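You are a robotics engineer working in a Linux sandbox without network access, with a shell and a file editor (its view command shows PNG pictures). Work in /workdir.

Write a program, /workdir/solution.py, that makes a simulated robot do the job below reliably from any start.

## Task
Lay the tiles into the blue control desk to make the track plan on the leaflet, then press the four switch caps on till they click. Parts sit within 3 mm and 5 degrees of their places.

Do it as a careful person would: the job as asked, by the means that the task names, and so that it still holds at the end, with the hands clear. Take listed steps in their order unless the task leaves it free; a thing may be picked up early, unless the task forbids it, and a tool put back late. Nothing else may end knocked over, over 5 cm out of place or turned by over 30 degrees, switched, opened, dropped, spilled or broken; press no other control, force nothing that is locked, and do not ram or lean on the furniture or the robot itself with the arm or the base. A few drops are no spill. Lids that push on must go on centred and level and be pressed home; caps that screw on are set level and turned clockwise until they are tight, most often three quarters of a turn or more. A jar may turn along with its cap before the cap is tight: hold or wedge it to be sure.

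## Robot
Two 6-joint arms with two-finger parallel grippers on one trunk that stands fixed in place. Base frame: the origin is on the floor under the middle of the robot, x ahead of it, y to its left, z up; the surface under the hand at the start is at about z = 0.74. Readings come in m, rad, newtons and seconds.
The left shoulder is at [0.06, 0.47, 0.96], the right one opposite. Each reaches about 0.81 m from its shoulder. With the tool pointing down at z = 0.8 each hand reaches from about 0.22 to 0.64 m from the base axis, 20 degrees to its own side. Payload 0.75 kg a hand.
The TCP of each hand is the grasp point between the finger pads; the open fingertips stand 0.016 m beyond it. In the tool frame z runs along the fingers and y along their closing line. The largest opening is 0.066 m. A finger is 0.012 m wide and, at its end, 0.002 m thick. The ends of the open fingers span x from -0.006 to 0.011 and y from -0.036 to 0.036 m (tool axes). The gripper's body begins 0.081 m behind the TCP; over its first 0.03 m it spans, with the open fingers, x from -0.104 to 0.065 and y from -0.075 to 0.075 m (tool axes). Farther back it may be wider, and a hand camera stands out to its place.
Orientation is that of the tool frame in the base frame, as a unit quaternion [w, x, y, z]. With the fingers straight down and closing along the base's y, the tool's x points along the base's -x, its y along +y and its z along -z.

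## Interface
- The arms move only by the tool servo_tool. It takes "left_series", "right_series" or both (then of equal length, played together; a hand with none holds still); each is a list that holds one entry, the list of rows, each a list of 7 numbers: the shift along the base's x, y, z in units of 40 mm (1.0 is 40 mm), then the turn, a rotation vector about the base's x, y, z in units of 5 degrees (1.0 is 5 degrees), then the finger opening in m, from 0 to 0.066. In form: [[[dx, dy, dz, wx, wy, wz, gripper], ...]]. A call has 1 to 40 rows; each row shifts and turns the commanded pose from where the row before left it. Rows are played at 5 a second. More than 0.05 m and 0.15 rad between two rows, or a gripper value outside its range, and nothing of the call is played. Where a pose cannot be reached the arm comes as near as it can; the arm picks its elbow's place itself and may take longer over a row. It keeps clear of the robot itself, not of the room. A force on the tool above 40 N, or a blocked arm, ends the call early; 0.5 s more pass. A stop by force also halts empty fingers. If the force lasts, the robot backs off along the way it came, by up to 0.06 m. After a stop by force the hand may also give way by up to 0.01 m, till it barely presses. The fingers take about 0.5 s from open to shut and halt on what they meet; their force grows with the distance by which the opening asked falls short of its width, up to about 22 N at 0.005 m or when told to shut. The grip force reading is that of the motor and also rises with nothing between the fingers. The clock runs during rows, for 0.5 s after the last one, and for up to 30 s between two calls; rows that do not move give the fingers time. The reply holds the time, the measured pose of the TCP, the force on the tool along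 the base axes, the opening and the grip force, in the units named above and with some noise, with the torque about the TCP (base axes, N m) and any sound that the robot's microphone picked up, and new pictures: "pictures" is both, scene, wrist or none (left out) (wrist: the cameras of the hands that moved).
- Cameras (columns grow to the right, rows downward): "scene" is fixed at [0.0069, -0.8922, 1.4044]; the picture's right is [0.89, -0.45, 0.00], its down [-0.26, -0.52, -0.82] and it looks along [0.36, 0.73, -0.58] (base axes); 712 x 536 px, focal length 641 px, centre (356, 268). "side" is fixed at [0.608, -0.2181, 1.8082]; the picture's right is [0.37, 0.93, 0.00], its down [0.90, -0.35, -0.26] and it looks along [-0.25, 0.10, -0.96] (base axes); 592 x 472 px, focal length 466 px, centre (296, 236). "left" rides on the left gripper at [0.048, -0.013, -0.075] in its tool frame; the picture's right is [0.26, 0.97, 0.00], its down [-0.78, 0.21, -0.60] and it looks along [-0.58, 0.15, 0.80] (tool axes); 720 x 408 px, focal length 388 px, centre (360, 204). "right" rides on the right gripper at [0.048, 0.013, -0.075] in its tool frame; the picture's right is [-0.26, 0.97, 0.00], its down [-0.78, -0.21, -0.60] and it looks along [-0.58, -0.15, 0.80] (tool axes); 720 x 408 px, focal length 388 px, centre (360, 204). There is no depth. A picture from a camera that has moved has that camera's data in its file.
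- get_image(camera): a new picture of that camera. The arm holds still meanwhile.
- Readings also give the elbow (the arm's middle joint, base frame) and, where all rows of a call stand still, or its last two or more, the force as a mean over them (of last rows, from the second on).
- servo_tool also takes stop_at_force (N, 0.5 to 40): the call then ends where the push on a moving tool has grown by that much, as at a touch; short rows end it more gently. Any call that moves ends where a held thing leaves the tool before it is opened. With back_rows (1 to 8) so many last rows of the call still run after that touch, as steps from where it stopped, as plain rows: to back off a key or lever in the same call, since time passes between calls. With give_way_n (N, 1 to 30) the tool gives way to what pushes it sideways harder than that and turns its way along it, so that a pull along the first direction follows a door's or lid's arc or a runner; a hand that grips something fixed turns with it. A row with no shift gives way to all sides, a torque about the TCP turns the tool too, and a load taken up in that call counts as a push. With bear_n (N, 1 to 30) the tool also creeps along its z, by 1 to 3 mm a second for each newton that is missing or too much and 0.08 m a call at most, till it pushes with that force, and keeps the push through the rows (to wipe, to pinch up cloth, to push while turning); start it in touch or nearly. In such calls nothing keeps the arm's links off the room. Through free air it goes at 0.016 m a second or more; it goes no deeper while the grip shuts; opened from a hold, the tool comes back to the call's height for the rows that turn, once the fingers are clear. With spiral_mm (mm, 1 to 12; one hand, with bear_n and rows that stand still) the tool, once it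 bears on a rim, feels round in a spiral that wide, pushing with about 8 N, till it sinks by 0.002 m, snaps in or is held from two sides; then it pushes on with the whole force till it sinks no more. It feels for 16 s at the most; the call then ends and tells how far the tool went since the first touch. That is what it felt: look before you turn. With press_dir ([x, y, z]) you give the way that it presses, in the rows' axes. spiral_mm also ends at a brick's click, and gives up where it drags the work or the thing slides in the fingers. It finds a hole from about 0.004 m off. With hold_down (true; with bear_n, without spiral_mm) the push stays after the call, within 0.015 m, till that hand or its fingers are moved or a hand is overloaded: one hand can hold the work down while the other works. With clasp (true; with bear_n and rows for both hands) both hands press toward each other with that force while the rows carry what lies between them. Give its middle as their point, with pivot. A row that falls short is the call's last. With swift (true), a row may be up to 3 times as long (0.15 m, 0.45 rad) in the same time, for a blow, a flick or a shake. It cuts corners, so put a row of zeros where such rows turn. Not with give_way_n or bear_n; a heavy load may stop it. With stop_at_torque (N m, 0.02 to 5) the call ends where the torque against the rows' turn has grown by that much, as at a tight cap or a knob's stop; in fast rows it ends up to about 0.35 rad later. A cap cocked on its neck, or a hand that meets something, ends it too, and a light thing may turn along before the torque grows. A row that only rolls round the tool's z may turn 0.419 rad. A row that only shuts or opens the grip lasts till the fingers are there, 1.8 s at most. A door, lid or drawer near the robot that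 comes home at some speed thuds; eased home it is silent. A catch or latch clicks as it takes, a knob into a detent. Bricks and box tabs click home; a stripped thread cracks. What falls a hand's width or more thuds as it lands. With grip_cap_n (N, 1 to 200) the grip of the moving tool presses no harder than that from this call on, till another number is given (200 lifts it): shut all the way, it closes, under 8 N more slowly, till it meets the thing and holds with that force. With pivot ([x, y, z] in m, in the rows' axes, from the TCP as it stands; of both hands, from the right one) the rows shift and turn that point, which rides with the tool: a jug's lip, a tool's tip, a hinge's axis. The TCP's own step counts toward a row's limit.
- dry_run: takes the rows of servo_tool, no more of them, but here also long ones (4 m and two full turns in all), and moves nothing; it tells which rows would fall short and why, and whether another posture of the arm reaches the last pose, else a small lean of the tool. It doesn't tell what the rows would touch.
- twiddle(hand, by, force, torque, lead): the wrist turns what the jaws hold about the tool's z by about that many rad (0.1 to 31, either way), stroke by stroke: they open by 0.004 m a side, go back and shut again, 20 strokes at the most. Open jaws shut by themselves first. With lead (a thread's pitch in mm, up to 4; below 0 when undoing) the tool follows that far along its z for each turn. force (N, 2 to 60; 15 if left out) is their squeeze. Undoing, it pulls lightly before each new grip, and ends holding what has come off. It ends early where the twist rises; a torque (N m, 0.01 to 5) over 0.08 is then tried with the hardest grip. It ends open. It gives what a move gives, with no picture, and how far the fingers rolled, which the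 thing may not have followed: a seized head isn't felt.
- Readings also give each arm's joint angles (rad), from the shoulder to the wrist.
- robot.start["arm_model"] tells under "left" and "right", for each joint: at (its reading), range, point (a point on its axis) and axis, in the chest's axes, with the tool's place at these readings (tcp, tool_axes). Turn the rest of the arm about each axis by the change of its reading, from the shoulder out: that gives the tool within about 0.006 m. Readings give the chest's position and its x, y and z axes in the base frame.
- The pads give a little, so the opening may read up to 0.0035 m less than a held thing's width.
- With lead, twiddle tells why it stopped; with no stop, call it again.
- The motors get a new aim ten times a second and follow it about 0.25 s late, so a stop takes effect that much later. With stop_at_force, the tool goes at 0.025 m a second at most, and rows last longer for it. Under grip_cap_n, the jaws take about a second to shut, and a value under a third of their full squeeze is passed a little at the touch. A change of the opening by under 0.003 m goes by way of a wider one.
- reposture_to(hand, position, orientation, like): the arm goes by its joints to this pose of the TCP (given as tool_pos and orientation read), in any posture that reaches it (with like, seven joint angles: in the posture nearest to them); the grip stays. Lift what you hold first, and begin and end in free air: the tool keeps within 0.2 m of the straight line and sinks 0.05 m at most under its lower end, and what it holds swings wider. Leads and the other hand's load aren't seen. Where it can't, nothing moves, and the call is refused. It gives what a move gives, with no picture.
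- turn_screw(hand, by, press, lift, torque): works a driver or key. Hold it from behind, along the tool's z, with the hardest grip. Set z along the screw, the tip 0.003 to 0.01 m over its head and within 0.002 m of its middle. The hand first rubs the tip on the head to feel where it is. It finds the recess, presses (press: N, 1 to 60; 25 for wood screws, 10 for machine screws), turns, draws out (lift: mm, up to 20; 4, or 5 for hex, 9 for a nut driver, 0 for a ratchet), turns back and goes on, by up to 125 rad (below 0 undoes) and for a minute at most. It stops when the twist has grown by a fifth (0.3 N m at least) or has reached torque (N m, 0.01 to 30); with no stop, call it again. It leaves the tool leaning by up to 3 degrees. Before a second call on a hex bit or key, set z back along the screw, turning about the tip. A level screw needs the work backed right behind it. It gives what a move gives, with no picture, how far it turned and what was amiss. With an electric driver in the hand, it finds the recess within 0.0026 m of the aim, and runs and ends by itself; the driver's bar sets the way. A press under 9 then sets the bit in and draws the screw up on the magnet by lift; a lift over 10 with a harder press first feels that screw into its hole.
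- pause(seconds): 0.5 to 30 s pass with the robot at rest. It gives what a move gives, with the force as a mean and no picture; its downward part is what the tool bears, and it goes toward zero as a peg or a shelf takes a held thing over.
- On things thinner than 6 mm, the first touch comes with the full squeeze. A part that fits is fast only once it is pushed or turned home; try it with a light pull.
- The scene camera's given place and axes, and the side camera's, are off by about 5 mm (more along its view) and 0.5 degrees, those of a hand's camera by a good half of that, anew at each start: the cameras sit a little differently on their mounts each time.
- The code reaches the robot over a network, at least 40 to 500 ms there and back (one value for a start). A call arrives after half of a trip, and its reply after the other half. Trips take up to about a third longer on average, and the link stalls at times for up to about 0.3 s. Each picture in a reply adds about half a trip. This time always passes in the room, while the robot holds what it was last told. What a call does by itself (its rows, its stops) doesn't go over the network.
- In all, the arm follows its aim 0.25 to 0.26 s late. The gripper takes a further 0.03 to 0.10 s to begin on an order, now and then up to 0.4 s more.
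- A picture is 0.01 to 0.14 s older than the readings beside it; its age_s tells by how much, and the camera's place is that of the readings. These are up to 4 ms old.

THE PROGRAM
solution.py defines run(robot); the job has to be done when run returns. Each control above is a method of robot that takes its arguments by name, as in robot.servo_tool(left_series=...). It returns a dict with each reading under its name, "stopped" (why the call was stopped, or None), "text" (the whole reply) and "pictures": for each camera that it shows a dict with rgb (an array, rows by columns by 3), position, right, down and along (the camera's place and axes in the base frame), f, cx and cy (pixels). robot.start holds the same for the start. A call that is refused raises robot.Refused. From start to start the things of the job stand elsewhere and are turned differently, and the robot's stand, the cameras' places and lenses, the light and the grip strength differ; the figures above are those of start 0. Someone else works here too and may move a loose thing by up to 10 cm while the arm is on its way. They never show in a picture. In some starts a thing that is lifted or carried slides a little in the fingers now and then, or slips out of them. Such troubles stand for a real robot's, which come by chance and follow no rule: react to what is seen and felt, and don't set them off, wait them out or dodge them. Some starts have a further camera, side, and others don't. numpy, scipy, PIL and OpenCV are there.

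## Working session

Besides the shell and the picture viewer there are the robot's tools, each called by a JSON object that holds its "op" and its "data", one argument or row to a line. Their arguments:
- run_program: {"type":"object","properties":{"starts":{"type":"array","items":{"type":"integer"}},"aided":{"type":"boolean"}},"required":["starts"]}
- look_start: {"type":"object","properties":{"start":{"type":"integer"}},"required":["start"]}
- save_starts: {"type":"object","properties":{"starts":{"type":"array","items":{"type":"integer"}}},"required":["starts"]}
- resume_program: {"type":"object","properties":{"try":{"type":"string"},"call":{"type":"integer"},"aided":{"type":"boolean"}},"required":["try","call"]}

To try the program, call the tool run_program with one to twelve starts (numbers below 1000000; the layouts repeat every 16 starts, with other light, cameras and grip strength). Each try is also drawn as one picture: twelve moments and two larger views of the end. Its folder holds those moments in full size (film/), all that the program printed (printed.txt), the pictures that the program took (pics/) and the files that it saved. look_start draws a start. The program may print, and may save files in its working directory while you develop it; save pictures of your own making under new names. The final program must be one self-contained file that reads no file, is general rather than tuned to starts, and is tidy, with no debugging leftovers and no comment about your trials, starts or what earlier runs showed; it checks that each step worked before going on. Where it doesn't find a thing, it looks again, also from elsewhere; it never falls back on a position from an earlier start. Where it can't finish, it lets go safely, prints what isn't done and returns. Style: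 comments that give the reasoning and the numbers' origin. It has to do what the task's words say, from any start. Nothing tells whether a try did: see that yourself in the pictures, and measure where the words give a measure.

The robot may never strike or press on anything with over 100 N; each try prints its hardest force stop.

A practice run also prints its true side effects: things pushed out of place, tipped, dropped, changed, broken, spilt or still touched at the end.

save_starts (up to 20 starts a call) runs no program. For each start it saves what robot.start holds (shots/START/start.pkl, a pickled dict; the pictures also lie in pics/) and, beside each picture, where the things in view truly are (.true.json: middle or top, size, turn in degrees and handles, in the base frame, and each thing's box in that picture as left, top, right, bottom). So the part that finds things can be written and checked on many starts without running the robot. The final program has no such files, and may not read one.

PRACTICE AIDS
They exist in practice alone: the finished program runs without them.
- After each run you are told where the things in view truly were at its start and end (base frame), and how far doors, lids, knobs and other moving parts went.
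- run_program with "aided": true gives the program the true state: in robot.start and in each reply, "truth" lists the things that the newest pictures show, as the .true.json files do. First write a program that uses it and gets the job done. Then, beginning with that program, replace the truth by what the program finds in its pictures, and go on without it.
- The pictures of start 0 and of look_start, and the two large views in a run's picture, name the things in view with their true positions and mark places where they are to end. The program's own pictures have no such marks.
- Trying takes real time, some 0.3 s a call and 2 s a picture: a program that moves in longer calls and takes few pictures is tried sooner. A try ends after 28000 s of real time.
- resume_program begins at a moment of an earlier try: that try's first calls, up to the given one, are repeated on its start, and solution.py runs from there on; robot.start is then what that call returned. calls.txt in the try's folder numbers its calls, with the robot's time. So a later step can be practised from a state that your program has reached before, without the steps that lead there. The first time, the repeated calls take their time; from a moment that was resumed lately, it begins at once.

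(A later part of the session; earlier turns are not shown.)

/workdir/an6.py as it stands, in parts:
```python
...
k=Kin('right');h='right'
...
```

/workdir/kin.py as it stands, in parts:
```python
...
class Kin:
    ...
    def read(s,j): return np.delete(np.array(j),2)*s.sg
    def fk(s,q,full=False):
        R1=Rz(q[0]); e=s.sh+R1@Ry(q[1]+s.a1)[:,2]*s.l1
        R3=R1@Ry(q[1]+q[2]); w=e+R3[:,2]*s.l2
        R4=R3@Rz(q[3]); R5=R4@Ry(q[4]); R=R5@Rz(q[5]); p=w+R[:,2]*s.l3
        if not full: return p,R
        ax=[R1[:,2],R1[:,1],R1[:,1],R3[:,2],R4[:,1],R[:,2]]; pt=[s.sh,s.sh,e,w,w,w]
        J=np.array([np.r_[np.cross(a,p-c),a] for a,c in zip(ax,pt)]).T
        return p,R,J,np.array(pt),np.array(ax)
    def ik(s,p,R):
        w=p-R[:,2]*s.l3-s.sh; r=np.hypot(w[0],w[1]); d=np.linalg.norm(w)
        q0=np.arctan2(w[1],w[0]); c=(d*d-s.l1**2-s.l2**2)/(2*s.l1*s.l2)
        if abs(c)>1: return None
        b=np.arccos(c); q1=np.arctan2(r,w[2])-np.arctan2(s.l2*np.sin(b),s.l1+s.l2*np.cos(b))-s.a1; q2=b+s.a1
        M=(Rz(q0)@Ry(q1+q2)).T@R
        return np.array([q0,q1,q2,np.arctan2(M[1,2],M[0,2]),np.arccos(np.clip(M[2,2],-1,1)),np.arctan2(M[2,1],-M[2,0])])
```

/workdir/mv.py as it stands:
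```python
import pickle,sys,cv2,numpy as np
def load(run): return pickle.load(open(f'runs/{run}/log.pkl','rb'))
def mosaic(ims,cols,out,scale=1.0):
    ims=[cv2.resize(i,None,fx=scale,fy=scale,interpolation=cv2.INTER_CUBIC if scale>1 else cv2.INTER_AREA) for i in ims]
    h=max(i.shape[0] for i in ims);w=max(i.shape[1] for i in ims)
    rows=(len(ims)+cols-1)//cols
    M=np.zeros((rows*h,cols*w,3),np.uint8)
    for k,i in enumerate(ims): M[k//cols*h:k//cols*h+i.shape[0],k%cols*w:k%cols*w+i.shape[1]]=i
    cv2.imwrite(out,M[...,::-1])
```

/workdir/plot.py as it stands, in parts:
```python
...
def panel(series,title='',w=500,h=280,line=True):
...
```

View /workdir/v/a.png

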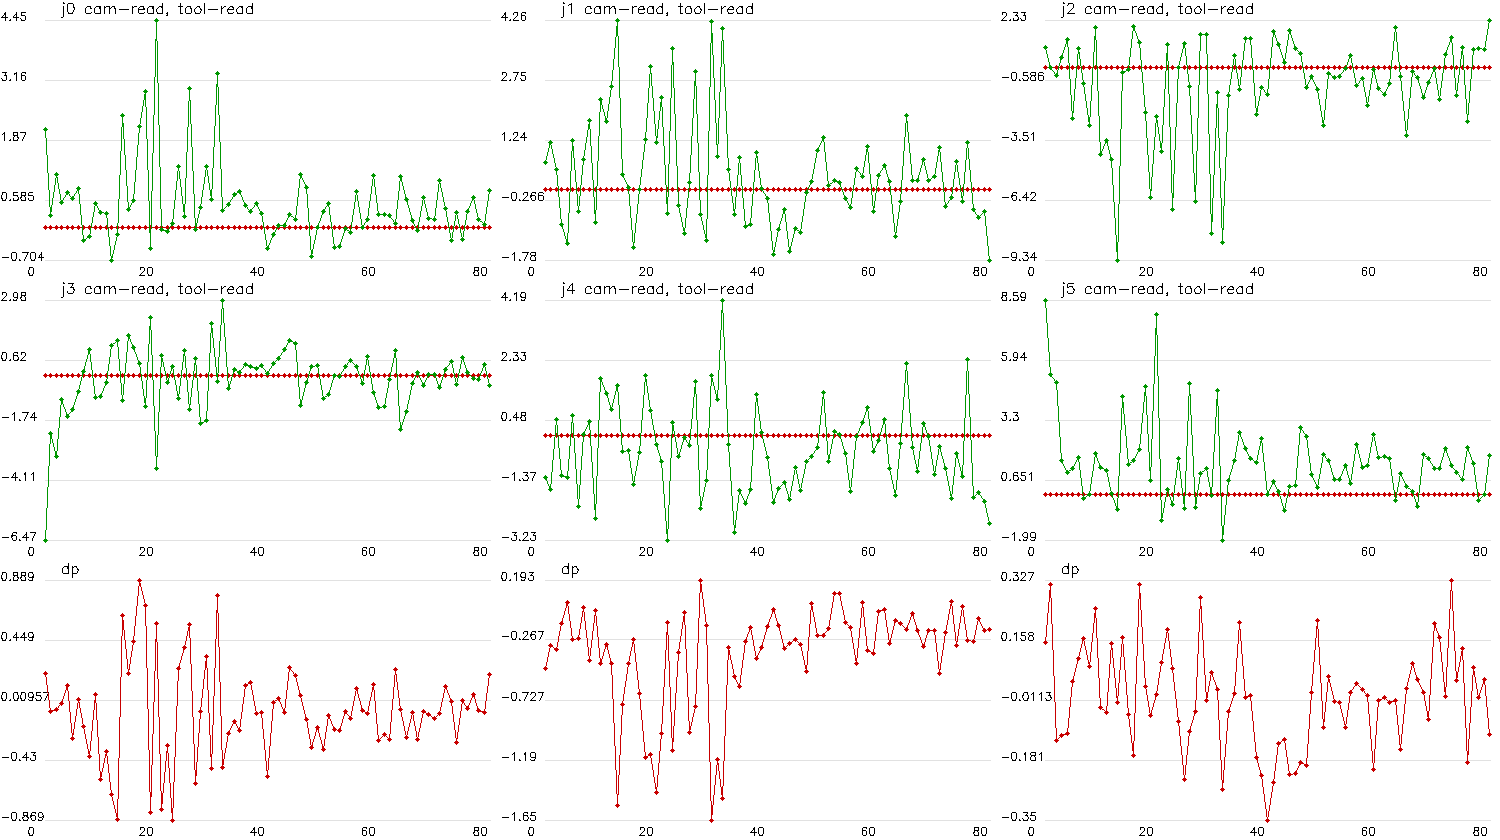

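```bash
cd /workdir
cat > base.py <<'E'
import pickle
DOWN=np.array([[-1.,0,0],[0,1,0],[0,0,-1]])
def q2R(q): return Rot.from_quat([q[1],q[2],q[3],q[0]]).as_matrix()
def rz(a): return Rot.from_euler('z',a,degrees=True).as_matrix()
def ry(a): return Rot.from_euler('y',a,degrees=True).as_matrix()
def rx(a): return Rot.from_euler('x',a,degrees=True).as_matrix()
LOG=[]
class Arm:
    def __init__(s,robot,h):
        s.r=robot;s.h=h;s.last=robot.start;s.k=Kin(h)
        s.qc=s.k.read(robot.start['arm_model'][h]['at']);s.g=0.066
    def q(s): return s.k.read(s.last[s.h+'_joint angles'])
    def go(s,p,R,**kw): return s.goq(s.k.ik(np.array(p,float),R),**kw)
    def goq(s,q=None,g=None,pic=None,n=1,hold=0,tag='',**kw):
        if q is None: q=s.qc
        if g is not None: s.g=g
        while True:
            P=[s.k.fk(s.qc+(q-s.qc)*t) for t in np.linspace(0,1,n+1)]
            d=np.array([np.r_[b[0]-a[0],Rot.from_matrix(b[1]@a[1].T).as_rotvec()] for a,b in zip(P,P[1:])])
            if np.linalg.norm(d[:,:3],axis=1).max()<0.045 and np.linalg.norm(d[:,3:],axis=1).max()<0.14: break
            n+=1
        rows=[[*map(float,x[:3]/0.04),*map(float,np.degrees(x[3:])/5),float(s.g)] for x in d]+[[0,0,0,0,0,0,float(s.g)]]*hold
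        if pic: kw['pictures']=pic
        r=s.r.servo_tool(**{s.h+'_series':[rows]},**kw)
        s.qc=q;s.last=r
        extra=[l for l in r['text'].split('\n') if not l.startswith(('left_','right_','chest','time')) and 'allow a turn' not in l]
        print(tag,s.h[0],r['time_s'],'lag',((q-s.q())*1000).round(0),'F',r[s.h+'_wrist_force'],r[s.h+'_gripper_width'],r['stopped'] or '',extra or '')
        LOG.append(dict(tag=tag,h=s.h,qc=q,r=r))
        return r
def dump(): pickle.dump(LOG,open('log.pkl','wb'))
E
cat > e3.py <<'E'
def run(robot):
    LOG.append(dict(tag='start',h='',r=robot.start))
    a=Arm(robot,'right'); b=Arm(robot,'left')
    a.go([0.26,-0.46,1.0],rz(15)@ry(25)@DOWN,pic='wrist',tag='r0',hold=1)
    b.go([0.24,0.24,1.0],rz(-15)@ry(25)@DOWN,pic='both',tag='l0',hold=1)
    a.go([0.44,-0.44,1.0],rz(15)@ry(15)@DOWN,pic='wrist',tag='r1',hold=1)
    a.go([0.40,-0.16,1.0],rz(15)@ry(15)@DOWN,pic='wrist',tag='r2',hold=1)
    a.go([0.24,-0.14,1.0],rz(15)@ry(25)@DOWN,pic='wrist',tag='r3',hold=1)
    a.go([0.42,-0.22,0.9],rz(105)@ry(5)@DOWN,pic='wrist',tag='r4',hold=1)
    a.go([0.40,-0.08,0.9],rz(-60)@ry(5)@DOWN,pic='wrist',tag='r5',hold=1)
    for arm,ps in ((a,([0.40,-0.14,0.86],[0.25,-0.35,0.86])),(b,([0.35,0.05,0.86],))):
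      for p in ps:
        arm.go(p,DOWN,hold=2)
        q=arm.qc.copy()
        for sg,n in ((1,3),(-1,3),(1,3),(-1,10),(1,10)):
            arm.goq(q+sg*0.035*np.array([1,1,-1,1,1,1]),n=n,hold=1,tag=f'h{sg}_{n}')
        arm.goq(hold=10,tag='rest')
    b.go([0.44,0.22,1.0],rz(-15)@ry(15)@DOWN,pic='wrist',tag='l1',hold=1)
    b.go([0.40,0.08,0.95],rz(-95)@ry(0)@DOWN,pic='wrist',tag='l2',hold=1)
    b.go([0.28,-0.02,0.93],rz(-30)@ry(0)@DOWN,pic='wrist',tag='l3',hold=1)
    dump()
    print('.\n'*1500)
E
cat kin.py base.py e3.py > solution.py; python3 -c "
exec(open('solution.py').read())
class R:
    start=pickle.load(open('shots/1/start.pkl','rb'))
    def servo_tool(s,**k): return s.start
print=lambda *a:None
dump=lambda:None
run(R())
import sys
for l in LOG[1:]:
    if l['tag'][:1] in 'lr' and l['tag']: sys.stdout.write(l['tag']+str(l['qc'].round(2))+'\n')
"
```

```text
r0[ 0.11 -0.21  2.07 -0.06  1.72 -0.14]
l0[-0.77  0.04  1.78 -0.21  1.7  -0.49]
r1[ 0.1   0.26  1.45 -0.04  1.69 -0.16]
r2[0.69 0.55 1.   0.11 1.83 0.45]
r3[0.93 0.29 1.45 0.27 1.75 0.67]
r4[ 0.64  0.39  1.58 -0.09  1.21 -1.16]
r5[0.82 0.61 1.2  0.09 1.3  1.85]
rest[0.81 0.56 1.45 0.04 1.16 0.81]
rest[ 0.6  -0.14  2.47  0.04  0.85  0.6 ]
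rest[-0.93  0.68  1.24  0.04  1.25 -0.93]
l1[-0.55  0.54  1.02 -0.08  1.84 -0.3 ]
l2[-0.85  0.6   1.05  0.    1.49  0.8 ]
l3[-1.15  0.7   0.95  0.    1.5  -0.63]
```

```bash
cd /workdir && sed -i "s/,extra or '')/,extra or '',file=open('dbg.txt','a'))/" base.py && sed -i "/1500/d" e3.py && cat kin.py base.py e3.py > solution.py
```

```text
(no output)
```

{"op": "run_program", "data": {
  "starts": [3,6,8,10,12,15],
  "aided": true
}}

```text
start 3: the program ran to its end; ended at 80 s after 31 calls; force stops 0; side effects: none; picture: runs/004_start3/film.png
truly, at the start (base frame, m): buffer stop tile middle [0.464, -0.281, 0.751], turned -115.0 degrees; platform tile middle [0.456, 0.181, 0.751], turned -66.0 degrees; curve tile middle [0.302, -0.246, 0.751], turned 96.0 degrees; engine shed tile middle [0.533, 0.196, 0.751], turned -179.0 degrees; signal tile middle [0.263, 0.077, 0.751], turned -152.0 degrees; points tile middle [0.529, -0.163, 0.751], turned 95.0 degrees; points tile middle [0.487, 0.297, 0.751], turned 135.0 degrees; mirrored points tile middle [0.274, 0.231, 0.751], turned 161.0 degrees; blank tile middle [0.387, -0.205, 0.751], turned 85.0 degrees; curve tile middle [0.604, 0.269, 0.751], turned -104.0 degrees; straight tile middle [0.355, 0.149, 0.751], turned 7.0 degrees; turntable tile middle [0.28, -0.061, 0.751], turned -173.0 degrees; black switch cap middle [0.661, 0.291, 0.748], turned -168.0 degrees; black switch cap middle [0.372, -0.284, 0.748], turned -49.0 degrees; black switch cap middle [0.592, -0.315, 0.748], turned -10.0 degrees; green switch cap middle [0.379, 0.237, 0.748], turned -125.0 degrees
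truly, at the end (base frame, m): buffer stop tile middle [0.464, -0.281, 0.751], turned -115.0 degrees; platform tile middle [0.456, 0.181, 0.751], turned -66.0 degrees; curve tile middle [0.302, -0.246, 0.751], turned 96.0 degrees; engine shed tile middle [0.533, 0.196, 0.751], turned -179.0 degrees; signal tile middle [0.263, 0.077, 0.751], turned -152.0 degrees; points tile middle [0.529, -0.163, 0.751], turned 95.0 degrees; points tile middle [0.487, 0.297, 0.751], turned 135.0 degrees; mirrored points tile middle [0.274, 0.231, 0.751], turned 161.0 degrees; blank tile middle [0.387, -0.205, 0.751], turned 85.0 degrees; curve tile middle [0.604, 0.269, 0.751], turned -104.0 degrees; straight tile middle [0.355, 0.149, 0.751], turned 7.0 degrees; turntable tile middle [0.28, -0.061, 0.751], turned -173.0 degrees; black switch cap middle [0.661, 0.291, 0.748], turned -168.0 degrees; black switch cap middle [0.372, -0.284, 0.748], turned -49.0 degrees; black switch cap middle [0.592, -0.315, 0.748], turned -10.0 degrees; green switch cap middle [0.379, 0.237, 0.748], turned -125.0 degrees

start 6: the program ran to its end; ended at 72 s after 31 calls; force stops 0; side effects: none; picture: runs/004_start6/film.png
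truly, at the start (base frame, m): buffer stop tile middle [0.447, -0.209, 0.751], turned 167.0 degrees; platform tile middle [0.544, 0.099, 0.751], turned -20.0 degrees; curve tile middle [0.328, -0.096, 0.751], turned -91.0 degrees; engine shed tile middle [0.315, 0.194, 0.751], turned 120.0 degrees; signal tile middle [0.306, 0.016, 0.751], turned -165.0 degrees; points tile middle [0.583, -0.216, 0.751], turned -109.0 degrees; points tile middle [0.582, 0.239, 0.751], turned 176.0 degrees; mirrored points tile middle [0.288, -0.298, 0.751], turned -27.0 degrees; blank tile middle [0.342, -0.402, 0.751], turned -66.0 degrees; curve tile middle [0.486, 0.182, 0.751], turned -90.0 degrees; straight tile middle [0.441, 0.268, 0.751], turned -1.0 degrees; turntable tile middle [0.605, -0.314, 0.751], turned -18.0 degrees; black switch cap middle [0.72, 0.284, 0.748], turned 2.0 degrees; black switch cap middle [0.635, -0.375, 0.748], turned -117.0 degrees; black switch cap middle [0.605, -0.046, 0.748], turned 7.0 degrees; green switch cap middle [0.446, 0.089, 0.748], turned 156.0 degrees
truly, at the end (base frame, m): buffer stop tile middle [0.447, -0.209, 0.751], turned 167.0 degrees; platform tile middle [0.544, 0.099, 0.751], turned -20.0 degrees; curve tile middle [0.328, -0.096, 0.751], turned -91.0 degrees; engine shed tile middle [0.315, 0.194, 0.751], turned 120.0 degrees; signal tile middle [0.306, 0.016, 0.751], turned -165.0 degrees; points tile middle [0.583, -0.216, 0.751], turned -109.0 degrees; points tile middle [0.582, 0.239, 0.751], turned 176.0 degrees; mirrored points tile middle [0.288, -0.298, 0.751], turned -27.0 degrees; blank tile middle [0.342, -0.402, 0.751], turned -66.0 degrees; curve tile middle [0.486, 0.182, 0.751], turned -90.0 degrees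; straight tile middle [0.441, 0.268, 0.751], turned -1.0 degrees; turntable tile middle [0.605, -0.314, 0.751], turned -18.0 degrees; black switch cap middle [0.72, 0.284, 0.748], turned 2.0 degrees; black switch cap middle [0.635, -0.375, 0.748], turned -117.0 degrees; black switch cap middle [0.605, -0.046, 0.748], turned 7.0 degrees; green switch cap middle [0.446, 0.089, 0.748], turned 156.0 degrees

start 8: the program ran to its end; ended at 72 s after 31 calls; force stops 0; side effects: none; picture: runs/004_start8/film.png
truly, at the start (base frame, m): buffer stop tile middle [0.344, -0.442, 0.751], turned 111.0 degrees; platform tile middle [0.541, 0.037, 0.751], turned 58.0 degrees; curve tile middle [0.6, -0.413, 0.751], turned 86.0 degrees; engine shed tile middle [0.522, 0.134, 0.751], turned 49.0 degrees; signal tile middle [0.284, -0.328, 0.751], turned -30.0 degrees; points tile middle [0.454, -0.366, 0.751], turned 41.0 degrees; points tile middle [0.319, -0.091, 0.751], turned 111.0 degrees; mirrored points tile middle [0.303, -0.245, 0.751], turned -86.0 degrees; blank tile middle [0.712, -0.398, 0.751], turned 4.0 degrees; curve tile middle [0.442, 0.021, 0.751], turned 80.0 degrees; straight tile middle [0.321, 0.046, 0.751], turned -113.0 degrees; turntable tile middle [0.403, -0.514, 0.751], turned 99.0 degrees; black switch cap middle [0.63, 0.16, 0.748], turned 22.0 degrees; black switch cap middle [0.497, -0.539, 0.748], turned -45.0 degrees; black switch cap middle [0.522, -0.473, 0.748], turned -14.0 degrees; green switch cap middle [0.336, 0.138, 0.748], turned -62.0 degrees
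truly, at the end (base frame, m): buffer stop tile middle [0.344, -0.442, 0.751], turned 111.0 degrees; platform tile middle [0.541, 0.037, 0.751], turned 58.0 degrees; curve tile middle [0.6, -0.413, 0.751], turned 86.0 degrees; engine shed tile middle [0.522, 0.134, 0.751], turned 49.0 degrees; signal tile middle [0.284, -0.328, 0.751], turned -30.0 degrees; points tile middle [0.454, -0.366, 0.751], turned 41.0 degrees; points tile middle [0.319, -0.091, 0.751], turned 111.0 degrees; mirrored points tile middle [0.303, -0.245, 0.751], turned -86.0 degrees; blank tile middle [0.712, -0.398, 0.751], turned 4.0 degrees; curve tile middle [0.442, 0.021, 0.751], turned 80.0 degrees; straight tile middle [0.321, 0.046, 0.751], turned -113.0 degrees; turntable tile middle [0.403, -0.514, 0.751], turned 99.0 degrees; black switch cap middle [0.63, 0.16, 0.748], turned 22.0 degrees; black switch cap middle [0.497, -0.539, 0.748], turned -45.0 degrees; black switch cap middle [0.522, -0.473, 0.748], turned -14.0 degrees; green switch cap middle [0.336, 0.138, 0.748], turned -62.0 degrees

start 10: the program ran to its end; ended at 77 s after 31 calls; force stops 0; side effects: none; picture: runs/004_start10/film.png
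truly, at the start (base frame, m): buffer stop tile middle [0.377, -0.394, 0.751], turned -155.0 degrees; platform tile middle [0.463, 0.128, 0.751], turned -139.0 degrees; curve tile middle [0.329, -0.484, 0.751], turned 68.0 degrees; engine shed tile middle [0.673, 0.24, 0.751], turned -93.0 degrees; signal tile middle [0.294, -0.107, 0.751], turned 169.0 degrees; points tile middle [0.252, -0.274, 0.751], turned -41.0 degrees; points tile middle [0.617, 0.169, 0.751], turned -128.0 degrees; mirrored points tile middle [0.389, -0.287, 0.751], turned 80.0 degrees; blank tile middle [0.5, -0.273, 0.751], turned -33.0 degrees; curve tile middle [0.292, 0.131, 0.751], turned 104.0 degrees; straight tile middle [0.365, 0.046, 0.751], turned 0.0 degrees; turntable tile middle [0.303, -0.187, 0.751], turned -172.0 degrees; black switch cap middle [0.371, 0.105, 0.748], turned -96.0 degrees; black switch cap middle [0.627, -0.408, 0.748], turned -7.0 degrees; black switch cap middle [0.473, -0.565, 0.748], turned -81.0 degrees; green switch cap middle [0.55, 0.12, 0.748], turned -99.0 degrees
truly, at the end (base frame, m): buffer stop tile middle [0.377, -0.394, 0.751], turned -155.0 degrees; platform tile middle [0.463, 0.128, 0.751], turned -139.0 degrees; curve tile middle [0.329, -0.484, 0.751], turned 68.0 degrees; engine shed tile middle [0.673, 0.24, 0.751], turned -93.0 degrees; signal tile middle [0.294, -0.107, 0.751], turned 169.0 degrees; points tile middle [0.252, -0.274, 0.751], turned -41.0 degrees; points tile middle [0.617, 0.169, 0.751], turned -128.0 degrees; mirrored points tile middle [0.389, -0.287, 0.751], turned 80.0 degrees; blank tile middle [0.5, -0.273, 0.751], turned -33.0 degrees; curve tile middle [0.292, 0.131, 0.751], turned 104.0 degrees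; straight tile middle [0.365, 0.046, 0.751], turned 0.0 degrees; turntable tile middle [0.303, -0.187, 0.751], turned -172.0 degrees; black switch cap middle [0.371, 0.105, 0.748], turned -96.0 degrees; black switch cap middle [0.627, -0.408, 0.748], turned -7.0 degrees; black switch cap middle [0.473, -0.565, 0.748], turned -81.0 degrees; green switch cap middle [0.55, 0.12, 0.748], turned -99.0 degrees

start 12: the program ran to its end; ended at 89 s after 31 calls; force stops 0; side effects: none; picture: runs/004_start12/film.png
truly, at the start (base frame, m): buffer stop tile middle [0.626, -0.327, 0.751], turned -157.0 degrees; platform tile middle [0.374, 0.161, 0.751], turned 163.0 degrees; curve tile middle [0.269, -0.276, 0.751], turned 94.0 degrees; engine shed tile middle [0.519, 0.204, 0.751], turned -177.0 degrees; signal tile middle [0.239, 0.035, 0.751], turned 177.0 degrees; points tile middle [0.471, -0.297, 0.751], turned 71.0 degrees; points tile middle [0.689, 0.318, 0.751], turned -58.0 degrees; mirrored points tile middle [0.31, 0.255, 0.751], turned 168.0 degrees; blank tile middle [0.336, -0.202, 0.751], turned -82.0 degrees; curve tile middle [0.483, 0.308, 0.751], turned 20.0 degrees; straight tile middle [0.264, 0.125, 0.751], turned 109.0 degrees; turntable tile middle [0.397, -0.397, 0.751], turned 39.0 degrees; black switch cap middle [0.436, 0.245, 0.748], turned -81.0 degrees; black switch cap middle [0.449, -0.173, 0.748], turned -85.0 degrees; black switch cap middle [0.546, -0.282, 0.748], turned -126.0 degrees; green switch cap middle [0.553, 0.024, 0.748], turned -164.0 degrees
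truly, at the end (base frame, m): buffer stop tile middle [0.626, -0.327, 0.751], turned -157.0 degrees; platform tile middle [0.374, 0.161, 0.751], turned 163.0 degrees; curve tile middle [0.269, -0.276, 0.751], turned 94.0 degrees; engine shed tile middle [0.519, 0.204, 0.751], turned -177.0 degrees; signal tile middle [0.239, 0.035, 0.751], turned 177.0 degrees; points tile middle [0.471, -0.297, 0.751], turned 71.0 degrees; points tile middle [0.689, 0.318, 0.751], turned -58.0 degrees; mirrored points tile middle [0.31, 0.255, 0.751], turned 168.0 degrees; blank tile middle [0.336, -0.202, 0.751], turned -82.0 degrees; curve tile middle [0.483, 0.308, 0.751], turned 20.0 degrees; straight tile middle [0.264, 0.125, 0.751], turned 109.0 degrees; turntable tile middle [0.397, -0.397, 0.751], turned 39.0 degrees; black switch cap middle [0.436, 0.245, 0.748], turned -81.0 degrees; black switch cap middle [0.449, -0.173, 0.748], turned -85.0 degrees; black switch cap middle [0.546, -0.282, 0.748], turned -126.0 degrees; green switch cap middle [0.553, 0.024, 0.748], turned -164.0 degrees

start 15: the program ran to its end; ended at 73 s after 31 calls; force stops 0; side effects: none; picture: runs/004_start15/film.png
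truly, at the start (base frame, m): buffer stop tile middle [0.498, -0.323, 0.751], turned 141.0 degrees; platform tile middle [0.591, 0.256, 0.751], turned -106.0 degrees; curve tile middle [0.325, -0.504, 0.751], turned 1.0 degrees; engine shed tile middle [0.43, 0.06, 0.751], turned 85.0 degrees; signal tile middle [0.375, 0.13, 0.751], turned 104.0 degrees; points tile middle [0.37, -0.258, 0.751], turned -89.0 degrees; points tile middle [0.285, 0.163, 0.751], turned 104.0 degrees; mirrored points tile middle [0.237, -0.304, 0.751], turned -144.0 degrees; blank tile middle [0.693, -0.444, 0.751], turned -122.0 degrees; curve tile middle [0.308, 0.052, 0.751], turned 171.0 degrees; straight tile middle [0.491, 0.215, 0.751], turned -3.0 degrees; turntable tile middle [0.607, -0.375, 0.751], turned 19.0 degrees; black switch cap middle [0.494, 0.07, 0.748], turned -110.0 degrees; black switch cap middle [0.584, -0.489, 0.748], turned 107.0 degrees; black switch cap middle [0.296, -0.11, 0.748], turned 166.0 degrees; green switch cap middle [0.681, 0.159, 0.748], turned 63.0 degrees
truly, at the end (base frame, m): buffer stop tile middle [0.498, -0.323, 0.751], turned 141.0 degrees; platform tile middle [0.591, 0.256, 0.751], turned -106.0 degrees; curve tile middle [0.325, -0.504, 0.751], turned 1.0 degrees; engine shed tile middle [0.43, 0.06, 0.751], turned 85.0 degrees; signal tile middle [0.375, 0.13, 0.751], turned 104.0 degrees; points tile middle [0.37, -0.258, 0.751], turned -89.0 degrees; points tile middle [0.285, 0.163, 0.751], turned 104.0 degrees; mirrored points tile middle [0.237, -0.304, 0.751], turned -144.0 degrees; blank tile middle [0.693, -0.444, 0.751], turned -122.0 degrees; curve tile middle [0.308, 0.052, 0.751], turned 171.0 degrees; straight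 tile middle [0.491, 0.215, 0.751], turned -3.0 degrees; turntable tile middle [0.607, -0.375, 0.751], turned 19.0 degrees; black switch cap middle [0.494, 0.07, 0.748], turned -110.0 degrees; black switch cap middle [0.584, -0.489, 0.748], turned 107.0 degrees; black switch cap middle [0.296, -0.11, 0.748], turned 166.0 degrees; green switch cap middle [0.681, 0.159, 0.748], turned 63.0 degrees
```

```bash
cd /workdir; ls runs; cat runs/004_start3/dbg.txt; grep -E '^(h|rest)' runs/004_start8/dbg.txt
```

```text
002_start0
003_start0
003_start16
004_start10
004_start12
004_start15
004_start3
004_start6
004_start8
r0 r 3.5 lag [ 12.  -8.  35. -15. -29.   9.] F [8.3, 1.8, -0.2] 0.066  
l0 l 5.5 lag [-4. 10. -2. -4.  4.  1.] F [-3.4, 3.2, -0.1] 0.066  
r1 r 7.8 lag [  7.  11.  -4. -12. -24.   7.] F [-10.3, -0.6, -3.1] 0.066  
r2 r 10.5 lag [  4.   1.  14. -12. -10.  -0.] F [-11.7, -10.1, -5.0] 0.066  
r3 r 12.4 lag [  5.  -6.  12.  -2. -10.  -3.] F [8.0, 9.8, 1.8] 0.066  
r4 r 16.2 lag [  7.  -5.  38. -22. -54.  20.] F [2.2, 2.4, 4.3] 0.066  
r5 r 21.6 lag [ -2.   7.  -0.  24. -12. -10.] F [-9.0, -10.3, -1.9] 0.066  
 r 24.5 lag [ -1.  -2. -15. -10.   4.   4.] F [9.6, 10.1, -2.5] 0.066  
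h1_3 r 26.1 lag [  4.  27. -31.  -3.  13.   4.] F [-6.2, -6.5, 0.6] 0.066  
h-1_3 r 27.8 lag [-2. -9. -1. -9. -7.  0.] F [9.5, 9.4, -1.5] 0.066  
h1_3 r 29.4 lag [  2.  26. -26.  -2.  11.   6.] F [-7.8, -8.6, -0.8] 0.066  
h-1_10 r 32.4 lag [-2. -8. -6. -7. -2.  4.] F [9.3, 8.9, -1.7] 0.066  
h1_10 r 35.4 lag [  6.  26. -29.   0.  16.   4.] F [-8.2, -8.6, 0.4] 0.066  
rest r 38.4 lag [  4.  24. -27.   0.  14.   4.] F [-6.1, -6.7, 1.0] 0.066  
 r 41.0 lag [  8.  32.   6. -16. -38.  22.] F [6.0, 3.2, -2.1] 0.066  
h1_3 r 42.6 lag [ 12.  44. -10.  -7. -20.  15.] F [-4.1, -3.5, -0.5] 0.066  
h-1_3 r 44.2 lag [  4.  32.   8. -25. -36.  18.] F [5.8, 3.7, -1.2] 0.066  
h1_3 r 45.9 lag [ 13.  44. -10. -10. -24.  19.] F [-4.5, -3.6, -0.2] 0.066  
h-1_10 r 48.9 lag [  8.  28.   6. -23. -33.  25.] F [6.4, 5.3, -1.3] 0.066  
h1_10 r 51.9 lag [  5.  48. -13.  -7. -20.  12.] F [-5.4, -4.1, -1.5] 0.066  
rest r 54.9 lag [  5.  48. -11.  -7. -22.  12.] F [-3.9, -3.6, -1.1] 0.066  
 l 57.3 lag [ -3.  15. -27.  -7.   6.   3.] F [-2.5, 3.2, 2.2] 0.066  
h1_3 l 58.9 lag [  3.   7. -20.  -5.   8.   8.] F [-7.5, 10.3, 0.1] 0.066  
h-1_3 l 60.5 lag [  3. -25.  -1. -14.  -3.   4.] F [8.3, -13.2, -1.9] 0.066  
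h1_3 l 62.1 lag [  1.   7. -17.  -3.  10.   1.] F [-7.8, 10.1, -0.3] 0.066  
h-1_10 l 65.1 lag [ -1. -21. -10.  -9.   6.  -3.] F [8.4, -12.1, -3.7] 0.066  
h1_10 l 68.1 lag [  4.  10. -26.  -3.  17.   6.] F [-7.0, 10.4, 0.8] 0.066  
rest l 71.1 lag [  4.   9. -24.  -3.  17.   6.] F [-6.8, 7.6, 0.4] 0.066  
l1 l 73.3 lag [ -7. -18. -19.   1.  10.   1.] F [2.2, -0.7, -5.8] 0.066  
l2 l 76.7 lag [ -9.  -8.  11.  17. -21.  -6.] F [-3.8, 4.2, 1.7] 0.066  
l3 l 79.7 lag [ -4.  14. -31.   2.  14.  -9.] F [-5.0, 12.6, -0.7] 0.066  
h1_3 r 22.8 lag [  4.  15. -26.  -2.  13.   4.] F [-6.0, -7.2, 1.3] 0.066  
h-1_3 r 24.2 lag [  2. -13. -13.  -9.   5.   4.] F [8.2, 9.0, -2.8] 0.066  
h1_3 r 25.6 lag [  4.  19. -31.  -3.  16.   7.] F [-7.8, -7.9, 0.4] 0.066  
h-1_10 r 28.4 lag [ -2.  -8. -17.  -9.   7.   4.] F [10.0, 8.8, -3.7] 0.066  
h1_10 r 31.2 lag [  4.  19. -33.  -2.  16.   7.] F [-6.7, -8.2, 0.2] 0.066  
rest r 34.0 lag [  4.  19. -31.  -2.  14.   7.] F [-6.2, -6.8, 0.8] 0.066  
h1_3 r 37.8 lag [  8.  30. -18.  -7.  -4.  13.] F [-5.6, -4.0, -0.5] 0.066  
h-1_3 r 39.2 lag [  8.  21.  -1. -18. -22.  22.] F [5.4, 4.1, -1.0] 0.066  
h1_3 r 40.6 lag [ 12.  34. -17.  -7. -10.  20.] F [-4.5, -4.0, -0.9] 0.066  
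h-1_10 r 43.4 lag [ 11.  21.  -4. -21. -17.  22.] F [5.6, 4.9, -2.1] 0.066  
h1_10 r 46.2 lag [ 13.  32. -15.  -7. -10.  15.] F [-4.2, -3.7, -1.7] 0.066  
rest r 49.0 lag [ 13.  32. -13.  -7. -10.  15.] F [-3.6, -2.6, -0.8] 0.066  
h1_3 l 52.6 lag [  3.  17. -34.   5.  18.   3.] F [-7.9, 10.1, 0.1] 0.066  
h-1_3 l 54.0 lag [ -1. -11. -17.   0.  13.  -3.] F [9.0, -12.9, -2.4] 0.066  
h1_3 l 55.4 lag [  1.  17. -33.  11.  20.  -1.] F [-6.1, 7.3, 0.4] 0.066  
h-1_10 l 58.2 lag [ -3. -13. -15.  -2.   8.  -4.] F [9.1, -13.6, -1.9] 0.066  
h1_10 l 61.0 lag [  1.  19. -36.   5.  22.   3.] F [-8.0, 10.0, 0.7] 0.066  
rest l 63.8 lag [ -1.  19. -34.   5.  20.   3.] F [-7.7, 8.9, 0.1] 0.066  
```

```bash
cd /workdir
cat > e4.py <<'E'
def run(robot):
    LOG.append(dict(tag='start',h='',r=robot.start))
    a=Arm(robot,'right'); b=Arm(robot,'left')
    a.goq(tag='first');a.goq(tag='second')
    b.go([0.24,0.30,1.0],DOWN)
    a.go([0.40,-0.18,0.84],DOWN,hold=2)
    q=a.qc.copy()
    s=np.array([1,2.5,-2,1,1,1])*0.001
    for sg,n in ((1,14),(-1,28),(1,14)):
        for i in range(n): a.goq(a.qc+sg*s,tag='small')
    for g in (0.04,0.02,0.0,0.066,0.04,0.066): a.goq(g=g,hold=3,tag='grip')
    for i in range(5):
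        a.go([0.40,-0.18,0.86],DOWN,n=3,tag='up')
        a.go([0.40,-0.18,0.84],DOWN,n=3,tag='down')
    for i in range(4):
        a.go([0.30,-0.35,0.90],rz(50)@DOWN,tag='away',hold=2)
        a.go([0.40,-0.18,0.84],DOWN,tag='back',hold=2)
    for i in range(5):
        a.go([0.40,-0.18,0.86],DOWN,n=3,tag='up')
        a.go([0.40,-0.18,0.84],DOWN,n=10,tag='downslow')
    dump()
E
cat kin.py base.py e4.py > solution.py
```

```text
(no output)
```

{"op": "run_program", "data": {
  "starts": [0],
  "aided": true
}}

```text
start 0: the program ran to its end; ended at 116 s after 94 calls; force stops 0; side effects: none; picture: runs/005_start0/film.png
truly, at the start (base frame, m): buffer stop tile middle [0.372, -0.448, 0.751], turned -139.0 degrees; platform tile middle [0.55, 0.155, 0.751], turned 4.0 degrees; curve tile middle [0.458, -0.379, 0.751], turned 88.0 degrees; engine shed tile middle [0.632, 0.145, 0.751], turned 136.0 degrees; signal tile middle [0.297, 0.02, 0.751], turned -169.0 degrees; points tile middle [0.629, -0.421, 0.751], turned -179.0 degrees; points tile middle [0.478, 0.006, 0.751], turned -49.0 degrees; mirrored points tile middle [0.253, -0.096, 0.751], turned -100.0 degrees; blank tile middle [0.456, -0.481, 0.751], turned 76.0 degrees; curve tile middle [0.307, 0.094, 0.751], turned 80.0 degrees; straight tile middle [0.403, 0.134, 0.751], turned -120.0 degrees; turntable tile middle [0.37, -0.331, 0.751], turned 12.0 degrees; black switch cap middle [0.309, -0.148, 0.748], turned -178.0 degrees; black switch cap middle [0.422, -0.556, 0.748], turned 11.0 degrees; black switch cap middle [0.577, -0.474, 0.748], turned 151.0 degrees; green switch cap middle [0.452, 0.068, 0.748], turned -103.0 degrees
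truly, at the end (base frame, m): buffer stop tile middle [0.372, -0.448, 0.751], turned -139.0 degrees; platform tile middle [0.55, 0.155, 0.751], turned 4.0 degrees; curve tile middle [0.458, -0.379, 0.751], turned 88.0 degrees; engine shed tile middle [0.632, 0.145, 0.751], turned 136.0 degrees; signal tile middle [0.297, 0.02, 0.751], turned -169.0 degrees; points tile middle [0.629, -0.421, 0.751], turned -179.0 degrees; points tile middle [0.478, 0.006, 0.751], turned -49.0 degrees; mirrored points tile middle [0.253, -0.096, 0.751], turned -100.0 degrees; blank tile middle [0.456, -0.481, 0.751], turned 76.0 degrees; curve tile middle [0.307, 0.094, 0.751], turned 80.0 degrees; straight tile middle [0.403, 0.134, 0.751], turned -120.0 degrees; turntable tile middle [0.37, -0.331, 0.751], turned 12.0 degrees; black switch cap middle [0.309, -0.148, 0.748], turned -178.0 degrees; black switch cap middle [0.422, -0.556, 0.748], turned 11.0 degrees; black switch cap middle [0.577, -0.474, 0.748], turned 151.0 degrees; green switch cap middle [0.452, 0.068, 0.748], turned -103.0 degrees
```

```bash
cd /workdir && grep -v small runs/005_start0/dbg.txt; cat > an8.py <<'E'
from mv import *; from kin import *; from plot import *
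L=[l for l in load('005_start0') if l['tag']=='small']
k=Kin('right');h='right'
Q=np.array([k.read(l['r'][h+'_joint angles']) for l in L])*1000;QC=np.array([l['qc'] for l in L])*1000
T=[]
for l in L:
    r=l['r'];q=k.read(r[h+'_joint angles']);p,R,J,pt,ax=k.fk(q,True)
    F=np.array(r[h+'_wrist_force']);M=np.array(r[h+'_wrist_torque'])
    T.append([np.cross(pt[3]-pt[j],F)@ax[j]+M@ax[j] for j in range(6)])
T=np.array(T);x=np.arange(len(Q))
ims=[panel([(x,Q[:,j]-Q[0,j]),(x,QC[:,j]-Q[0,j])],f'j{j}',h=220) for j in range(6)]
ims+=[panel([((QC-Q)[:,j],T[:,j])],f'j{j} tau vs dq',h=220) for j in range(6)]
mosaic(ims,3,'v/a.png')
E
python3 an8.py
```

```text
first r 0.8 lag [0. 0. 0. 1. 1. 0.] F [1.0, 1.6, 0.7] 0.066  
second r 1.7 lag [0. 0. 0. 1. 1. 0.] F [1.5, 0.3, 0.1] 0.066  
 l 3.5 lag [  2.   7.  10.   0. -12.   2.] F [4.6, -4.4, 2.5] 0.066  
 r 5.8 lag [-3.  8.  3.  0. -8. -1.] F [0.6, 2.1, 4.5] 0.066  
grip r 55.4 lag [  3.  14. -21.  -2.   8.  -1.] F [-3.0, -3.8, 1.6] 0.04  
grip r 57.1 lag [  3.  14. -21.  -2.   8.   1.] F [-2.5, -3.2, 0.6] 0.02  
grip r 58.7 lag [  3.  14. -21.  -2.  10.  -1.] F [2.0, 1.3, 1.8] 0.0  
grip r 60.6 lag [  3.  14. -21.  -2.  10.   1.] F [0.5, -0.5, 1.7] 0.066  
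grip r 62.2 lag [  3.  12. -21.  -2.  10.  -1.] F [0.7, -0.9, 2.4] 0.04  
grip r 63.9 lag [  3.  12. -21.  -2.  11.  -1.] F [-0.4, 1.1, 2.2] 0.066  
up r 65.1 lag [  3. -11. -25.  -2.  16.  -3.] F [1.2, -0.1, -6.3] 0.066  
down r 66.4 lag [  3.  20. -16.  -2.   8.  -3.] F [1.3, 1.2, 3.7] 0.066  
up r 67.6 lag [  3.  -9. -31.  -2.  17.  -3.] F [0.1, -0.7, -6.6] 0.066  
down r 68.9 lag [  3.  19. -14.  -2.   8.  -4.] F [1.3, 0.6, 4.0] 0.066  
up r 70.1 lag [  1.  -9. -31.  -2.  19.  -4.] F [-0.7, -0.1, -6.7] 0.066  
down r 71.4 lag [  1.  20. -14.  -2.   6.  -4.] F [0.9, 1.8, 4.1] 0.066  
up r 72.6 lag [  1.  -7. -29.  -2.  16.  -4.] F [-0.3, -0.2, -6.6] 0.066  
down r 73.9 lag [  1.  17. -14.  -2.  10.  -4.] F [1.6, 1.9, 3.6] 0.066  
up r 75.1 lag [  1.  -7. -29.  -2.  16.  -4.] F [0.4, 0.3, -6.9] 0.066  
down r 76.3 lag [  1.  17. -11.  -2.   6.  -4.] F [1.6, -0.6, 4.3] 0.066  
away r 78.8 lag [ 10.   3.   6. -19. -16.  19.] F [7.4, 4.2, -1.6] 0.066  
back r 81.2 lag [  4.  14. -23.  -5.  10.   4.] F [-7.2, -5.3, 1.9] 0.066  
away r 83.7 lag [ 12.   4.   2. -17. -14.  24.] F [7.3, 3.9, -2.6] 0.066  
back r 86.2 lag [ -1.  19. -32.  -7.  17.   3.] F [-6.7, -6.8, 0.4] 0.066  
away r 88.6 lag [ 12.   3.   2. -19. -16.  26.] F [8.0, 5.1, -1.5] 0.066  
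back r 91.1 lag [  6.  15. -25.  -3.  13.   8.] F [-7.6, -6.9, 0.0] 0.066  
away r 93.5 lag [  3.   3.   9. -23. -18.  19.] F [7.7, 3.8, -2.1] 0.066  
back r 96.0 lag [  3.  12. -19.  -2.  10.   1.] F [-8.7, -5.2, 1.1] 0.066  
up r 97.2 lag [  3. -11. -25.  -2.  12.   1.] F [0.4, 0.7, -6.2] 0.066  
downslow r 99.9 lag [ 3. 14. -9. -2.  3.  1.] F [2.1, 1.6, 4.4] 0.066  
up r 101.1 lag [  1. -14. -22.  -2.  10.  -1.] F [0.4, -0.3, -6.9] 0.066  
downslow r 103.8 lag [  1.  14. -11.  -2.   3.  -1.] F [1.2, 1.0, 4.0] 0.066  
up r 105.0 lag [  1.  -9. -27.  -2.  10.  -1.] F [0.1, -0.1, -6.4] 0.066  
downslow r 107.7 lag [ 1. 15. -7. -2.  1. -1.] F [1.9, 1.6, 3.6] 0.066  
up r 108.9 lag [  1. -11. -25.  -2.  10.  -1.] F [0.5, -0.4, -5.7] 0.066  
downslow r 111.5 lag [  1.  19. -14.  -2.   3.  -1.] F [1.0, 0.8, 3.5] 0.066  
up r 112.8 lag [  1.  -9. -27.  -2.  12.  -1.] F [0.3, 0.3, -6.9] 0.066  
downslow r 115.5 lag [ 1. 14. -7. -2. -1. -1.] F [0.6, -0.5, 4.5] 0.066  
```

View /workdir/v/a.png

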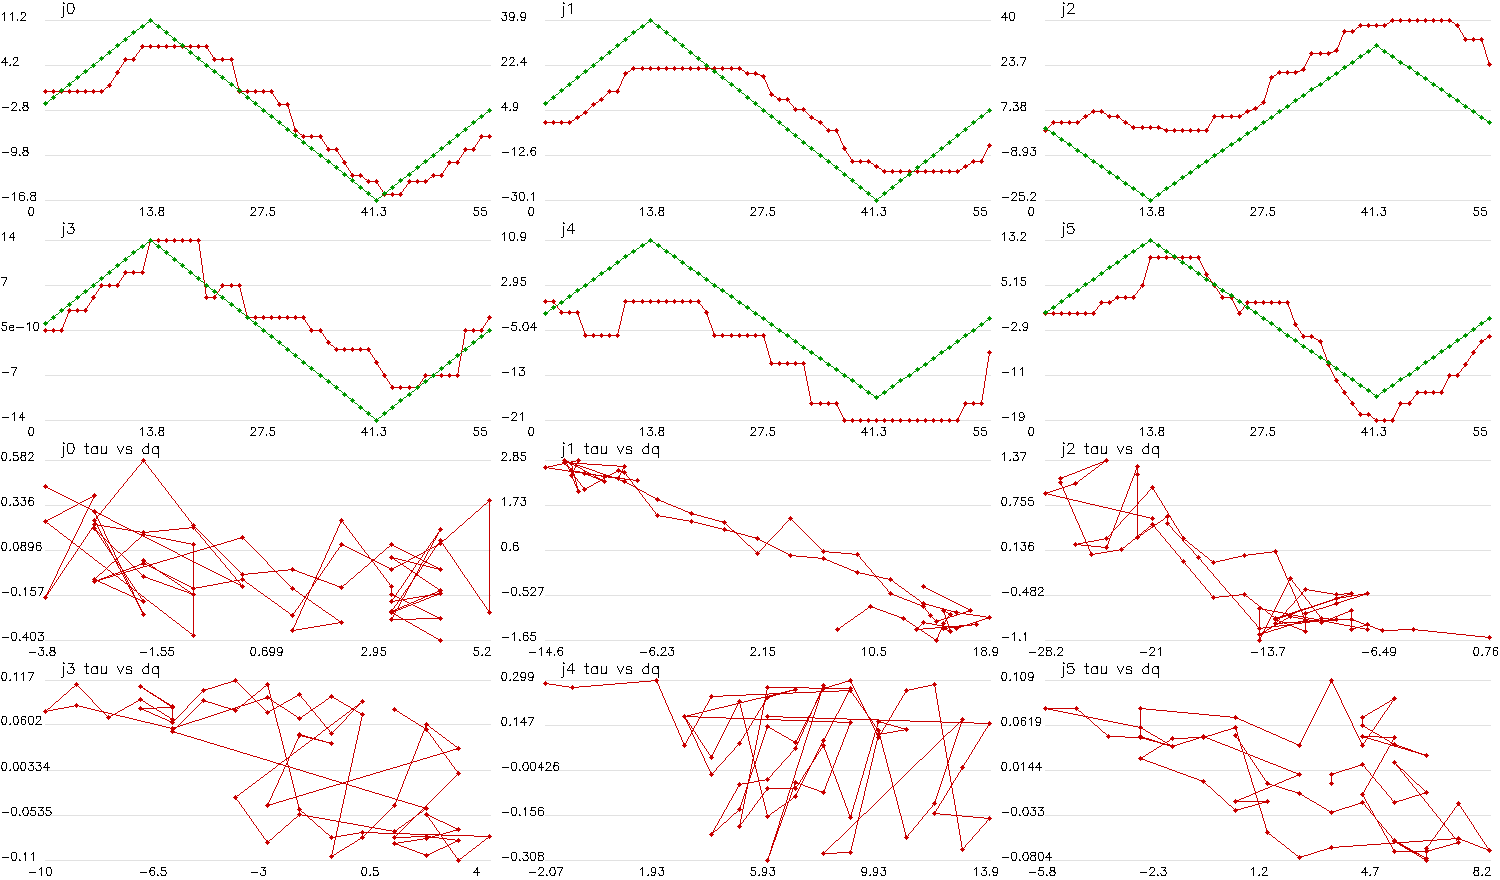

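```bash
cd /workdir && cat > e5.py <<'E'
def run(robot):
    a=Arm(robot,'right'); b=Arm(robot,'left')
    b.go([0.24,0.30,1.0],DOWN)
    a.go([0.48,-0.47,0.84],DOWN,hold=2)
    def raw(v,tag,n=1):
        r=robot.servo_tool(right_series=[[[v[0]/40,v[1]/40,v[2]/40,v[3]*0.011459,v[4]*0.011459,v[5]*0.011459,0.066]]*n])
        LOG.append(dict(tag=tag,h='right',v=np.array(v)*n,r=r))
    for i in range(12): raw([0]*6,'x')
    for i in range(12): raw([0.01*(-1)**i,0,0,0,0,0],'x')
    for i in range(12): raw([0,0,0,0,0,0.05*(-1)**i],'x')
    for sg in (1,-1):
        for i in range(20): raw([0.3*sg,0.3*sg,0,0,0,0],'x')
    for sg in (1,-1):
        for i in range(15): raw([0,0,0,0,0,sg],'x')
    for sg in (1,-1):
        for i in range(15): raw([-0.2*sg,0,0,0,sg,0],'x')
    dump()
E
cat kin.py base.py e5.py > solution.py
```

```text
(no output)
```

{"op": "run_program", "data": {
  "starts": [0],
  "aided": true
}}

```text
start 0: the program ran to its end; ended at 120 s after 138 calls; force stops 0; side effects: none; picture: runs/006_start0/film.png
truly, at the start (base frame, m): buffer stop tile middle [0.372, -0.448, 0.751], turned -139.0 degrees; platform tile middle [0.55, 0.155, 0.751], turned 4.0 degrees; curve tile middle [0.458, -0.379, 0.751], turned 88.0 degrees; engine shed tile middle [0.632, 0.145, 0.751], turned 136.0 degrees; signal tile middle [0.297, 0.02, 0.751], turned -169.0 degrees; points tile middle [0.629, -0.421, 0.751], turned -179.0 degrees; points tile middle [0.478, 0.006, 0.751], turned -49.0 degrees; mirrored points tile middle [0.253, -0.096, 0.751], turned -100.0 degrees; blank tile middle [0.456, -0.481, 0.751], turned 76.0 degrees; curve tile middle [0.307, 0.094, 0.751], turned 80.0 degrees; straight tile middle [0.403, 0.134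, 0.751], turned -120.0 degrees; turntable tile middle [0.37, -0.331, 0.751], turned 12.0 degrees; black switch cap middle [0.309, -0.148, 0.748], turned -178.0 degrees; black switch cap middle [0.422, -0.556, 0.748], turned 11.0 degrees; black switch cap middle [0.577, -0.474, 0.748], turned 151.0 degrees; green switch cap middle [0.452, 0.068, 0.748], turned -103.0 degrees
truly, at the end (base frame, m): buffer stop tile middle [0.372, -0.448, 0.751], turned -139.0 degrees; platform tile middle [0.55, 0.155, 0.751], turned 4.0 degrees; curve tile middle [0.458, -0.379, 0.751], turned 88.0 degrees; engine shed tile middle [0.632, 0.145, 0.751], turned 136.0 degrees; signal tile middle [0.297, 0.02, 0.751], turned -169.0 degrees; points tile middle [0.629, -0.421, 0.751], turned -179.0 degrees; points tile middle [0.478, 0.006, 0.751], turned -49.0 degrees; mirrored points tile middle [0.253, -0.096, 0.751], turned -100.0 degrees; blank tile middle [0.456, -0.481, 0.751], turned 76.0 degrees; curve tile middle [0.307, 0.094, 0.751], turned 80.0 degrees; straight tile middle [0.403, 0.134, 0.751], turned -120.0 degrees; turntable tile middle [0.37, -0.331, 0.751], turned 12.0 degrees; black switch cap middle [0.309, -0.148, 0.748], turned -178.0 degrees; black switch cap middle [0.422, -0.556, 0.748], turned 11.0 degrees; black switch cap middle [0.577, -0.474, 0.748], turned 151.0 degrees; green switch cap middle [0.452, 0.068, 0.748], turned -103.0 degrees
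```

```bash
cd /workdir && cat > an9.py <<'E'
from mv import *; from kin import *; from plot import *
L=[l for l in load('006_start0') if l['tag']=='x']
k=Kin('right');h='right'
Q=np.array([k.read(l['r'][h+'_joint angles']) for l in L])*1000;V=np.cumsum([l['v'] for l in L],0)
p,R,J,pt,ax=k.fk(Q[0]/1000,True);QC=V@np.linalg.inv(J).T
P=np.array([l['r'][h+'_tool_pos'] for l in L])*1000
T=[]
for l in L:
    r=l['r']
    F=np.array(r[h+'_wrist_force']);M=np.array(r[h+'_wrist_torque'])
    T.append([np.cross(pt[3]-pt[j],F)@ax[j]+M@ax[j] for j in range(6)])
T=np.array(T);x=np.arange(len(Q))
ims=[panel([(x,Q[:,j]-Q[0,j]),(x,QC[:,j]),(x,-T[:,j]*[5,5,5,20,10,20][j])],f'j{j}',h=260,w=750) for j in range(6)]
ims+=[panel([(x,P[:,j]-P[0,j]),(x,V[:,j])],f'p{j}',h=260,w=750) for j in range(2)]
mosaic(ims,2,'v/a.png')
E
python3 an9.py
```

```text
(no output)
```

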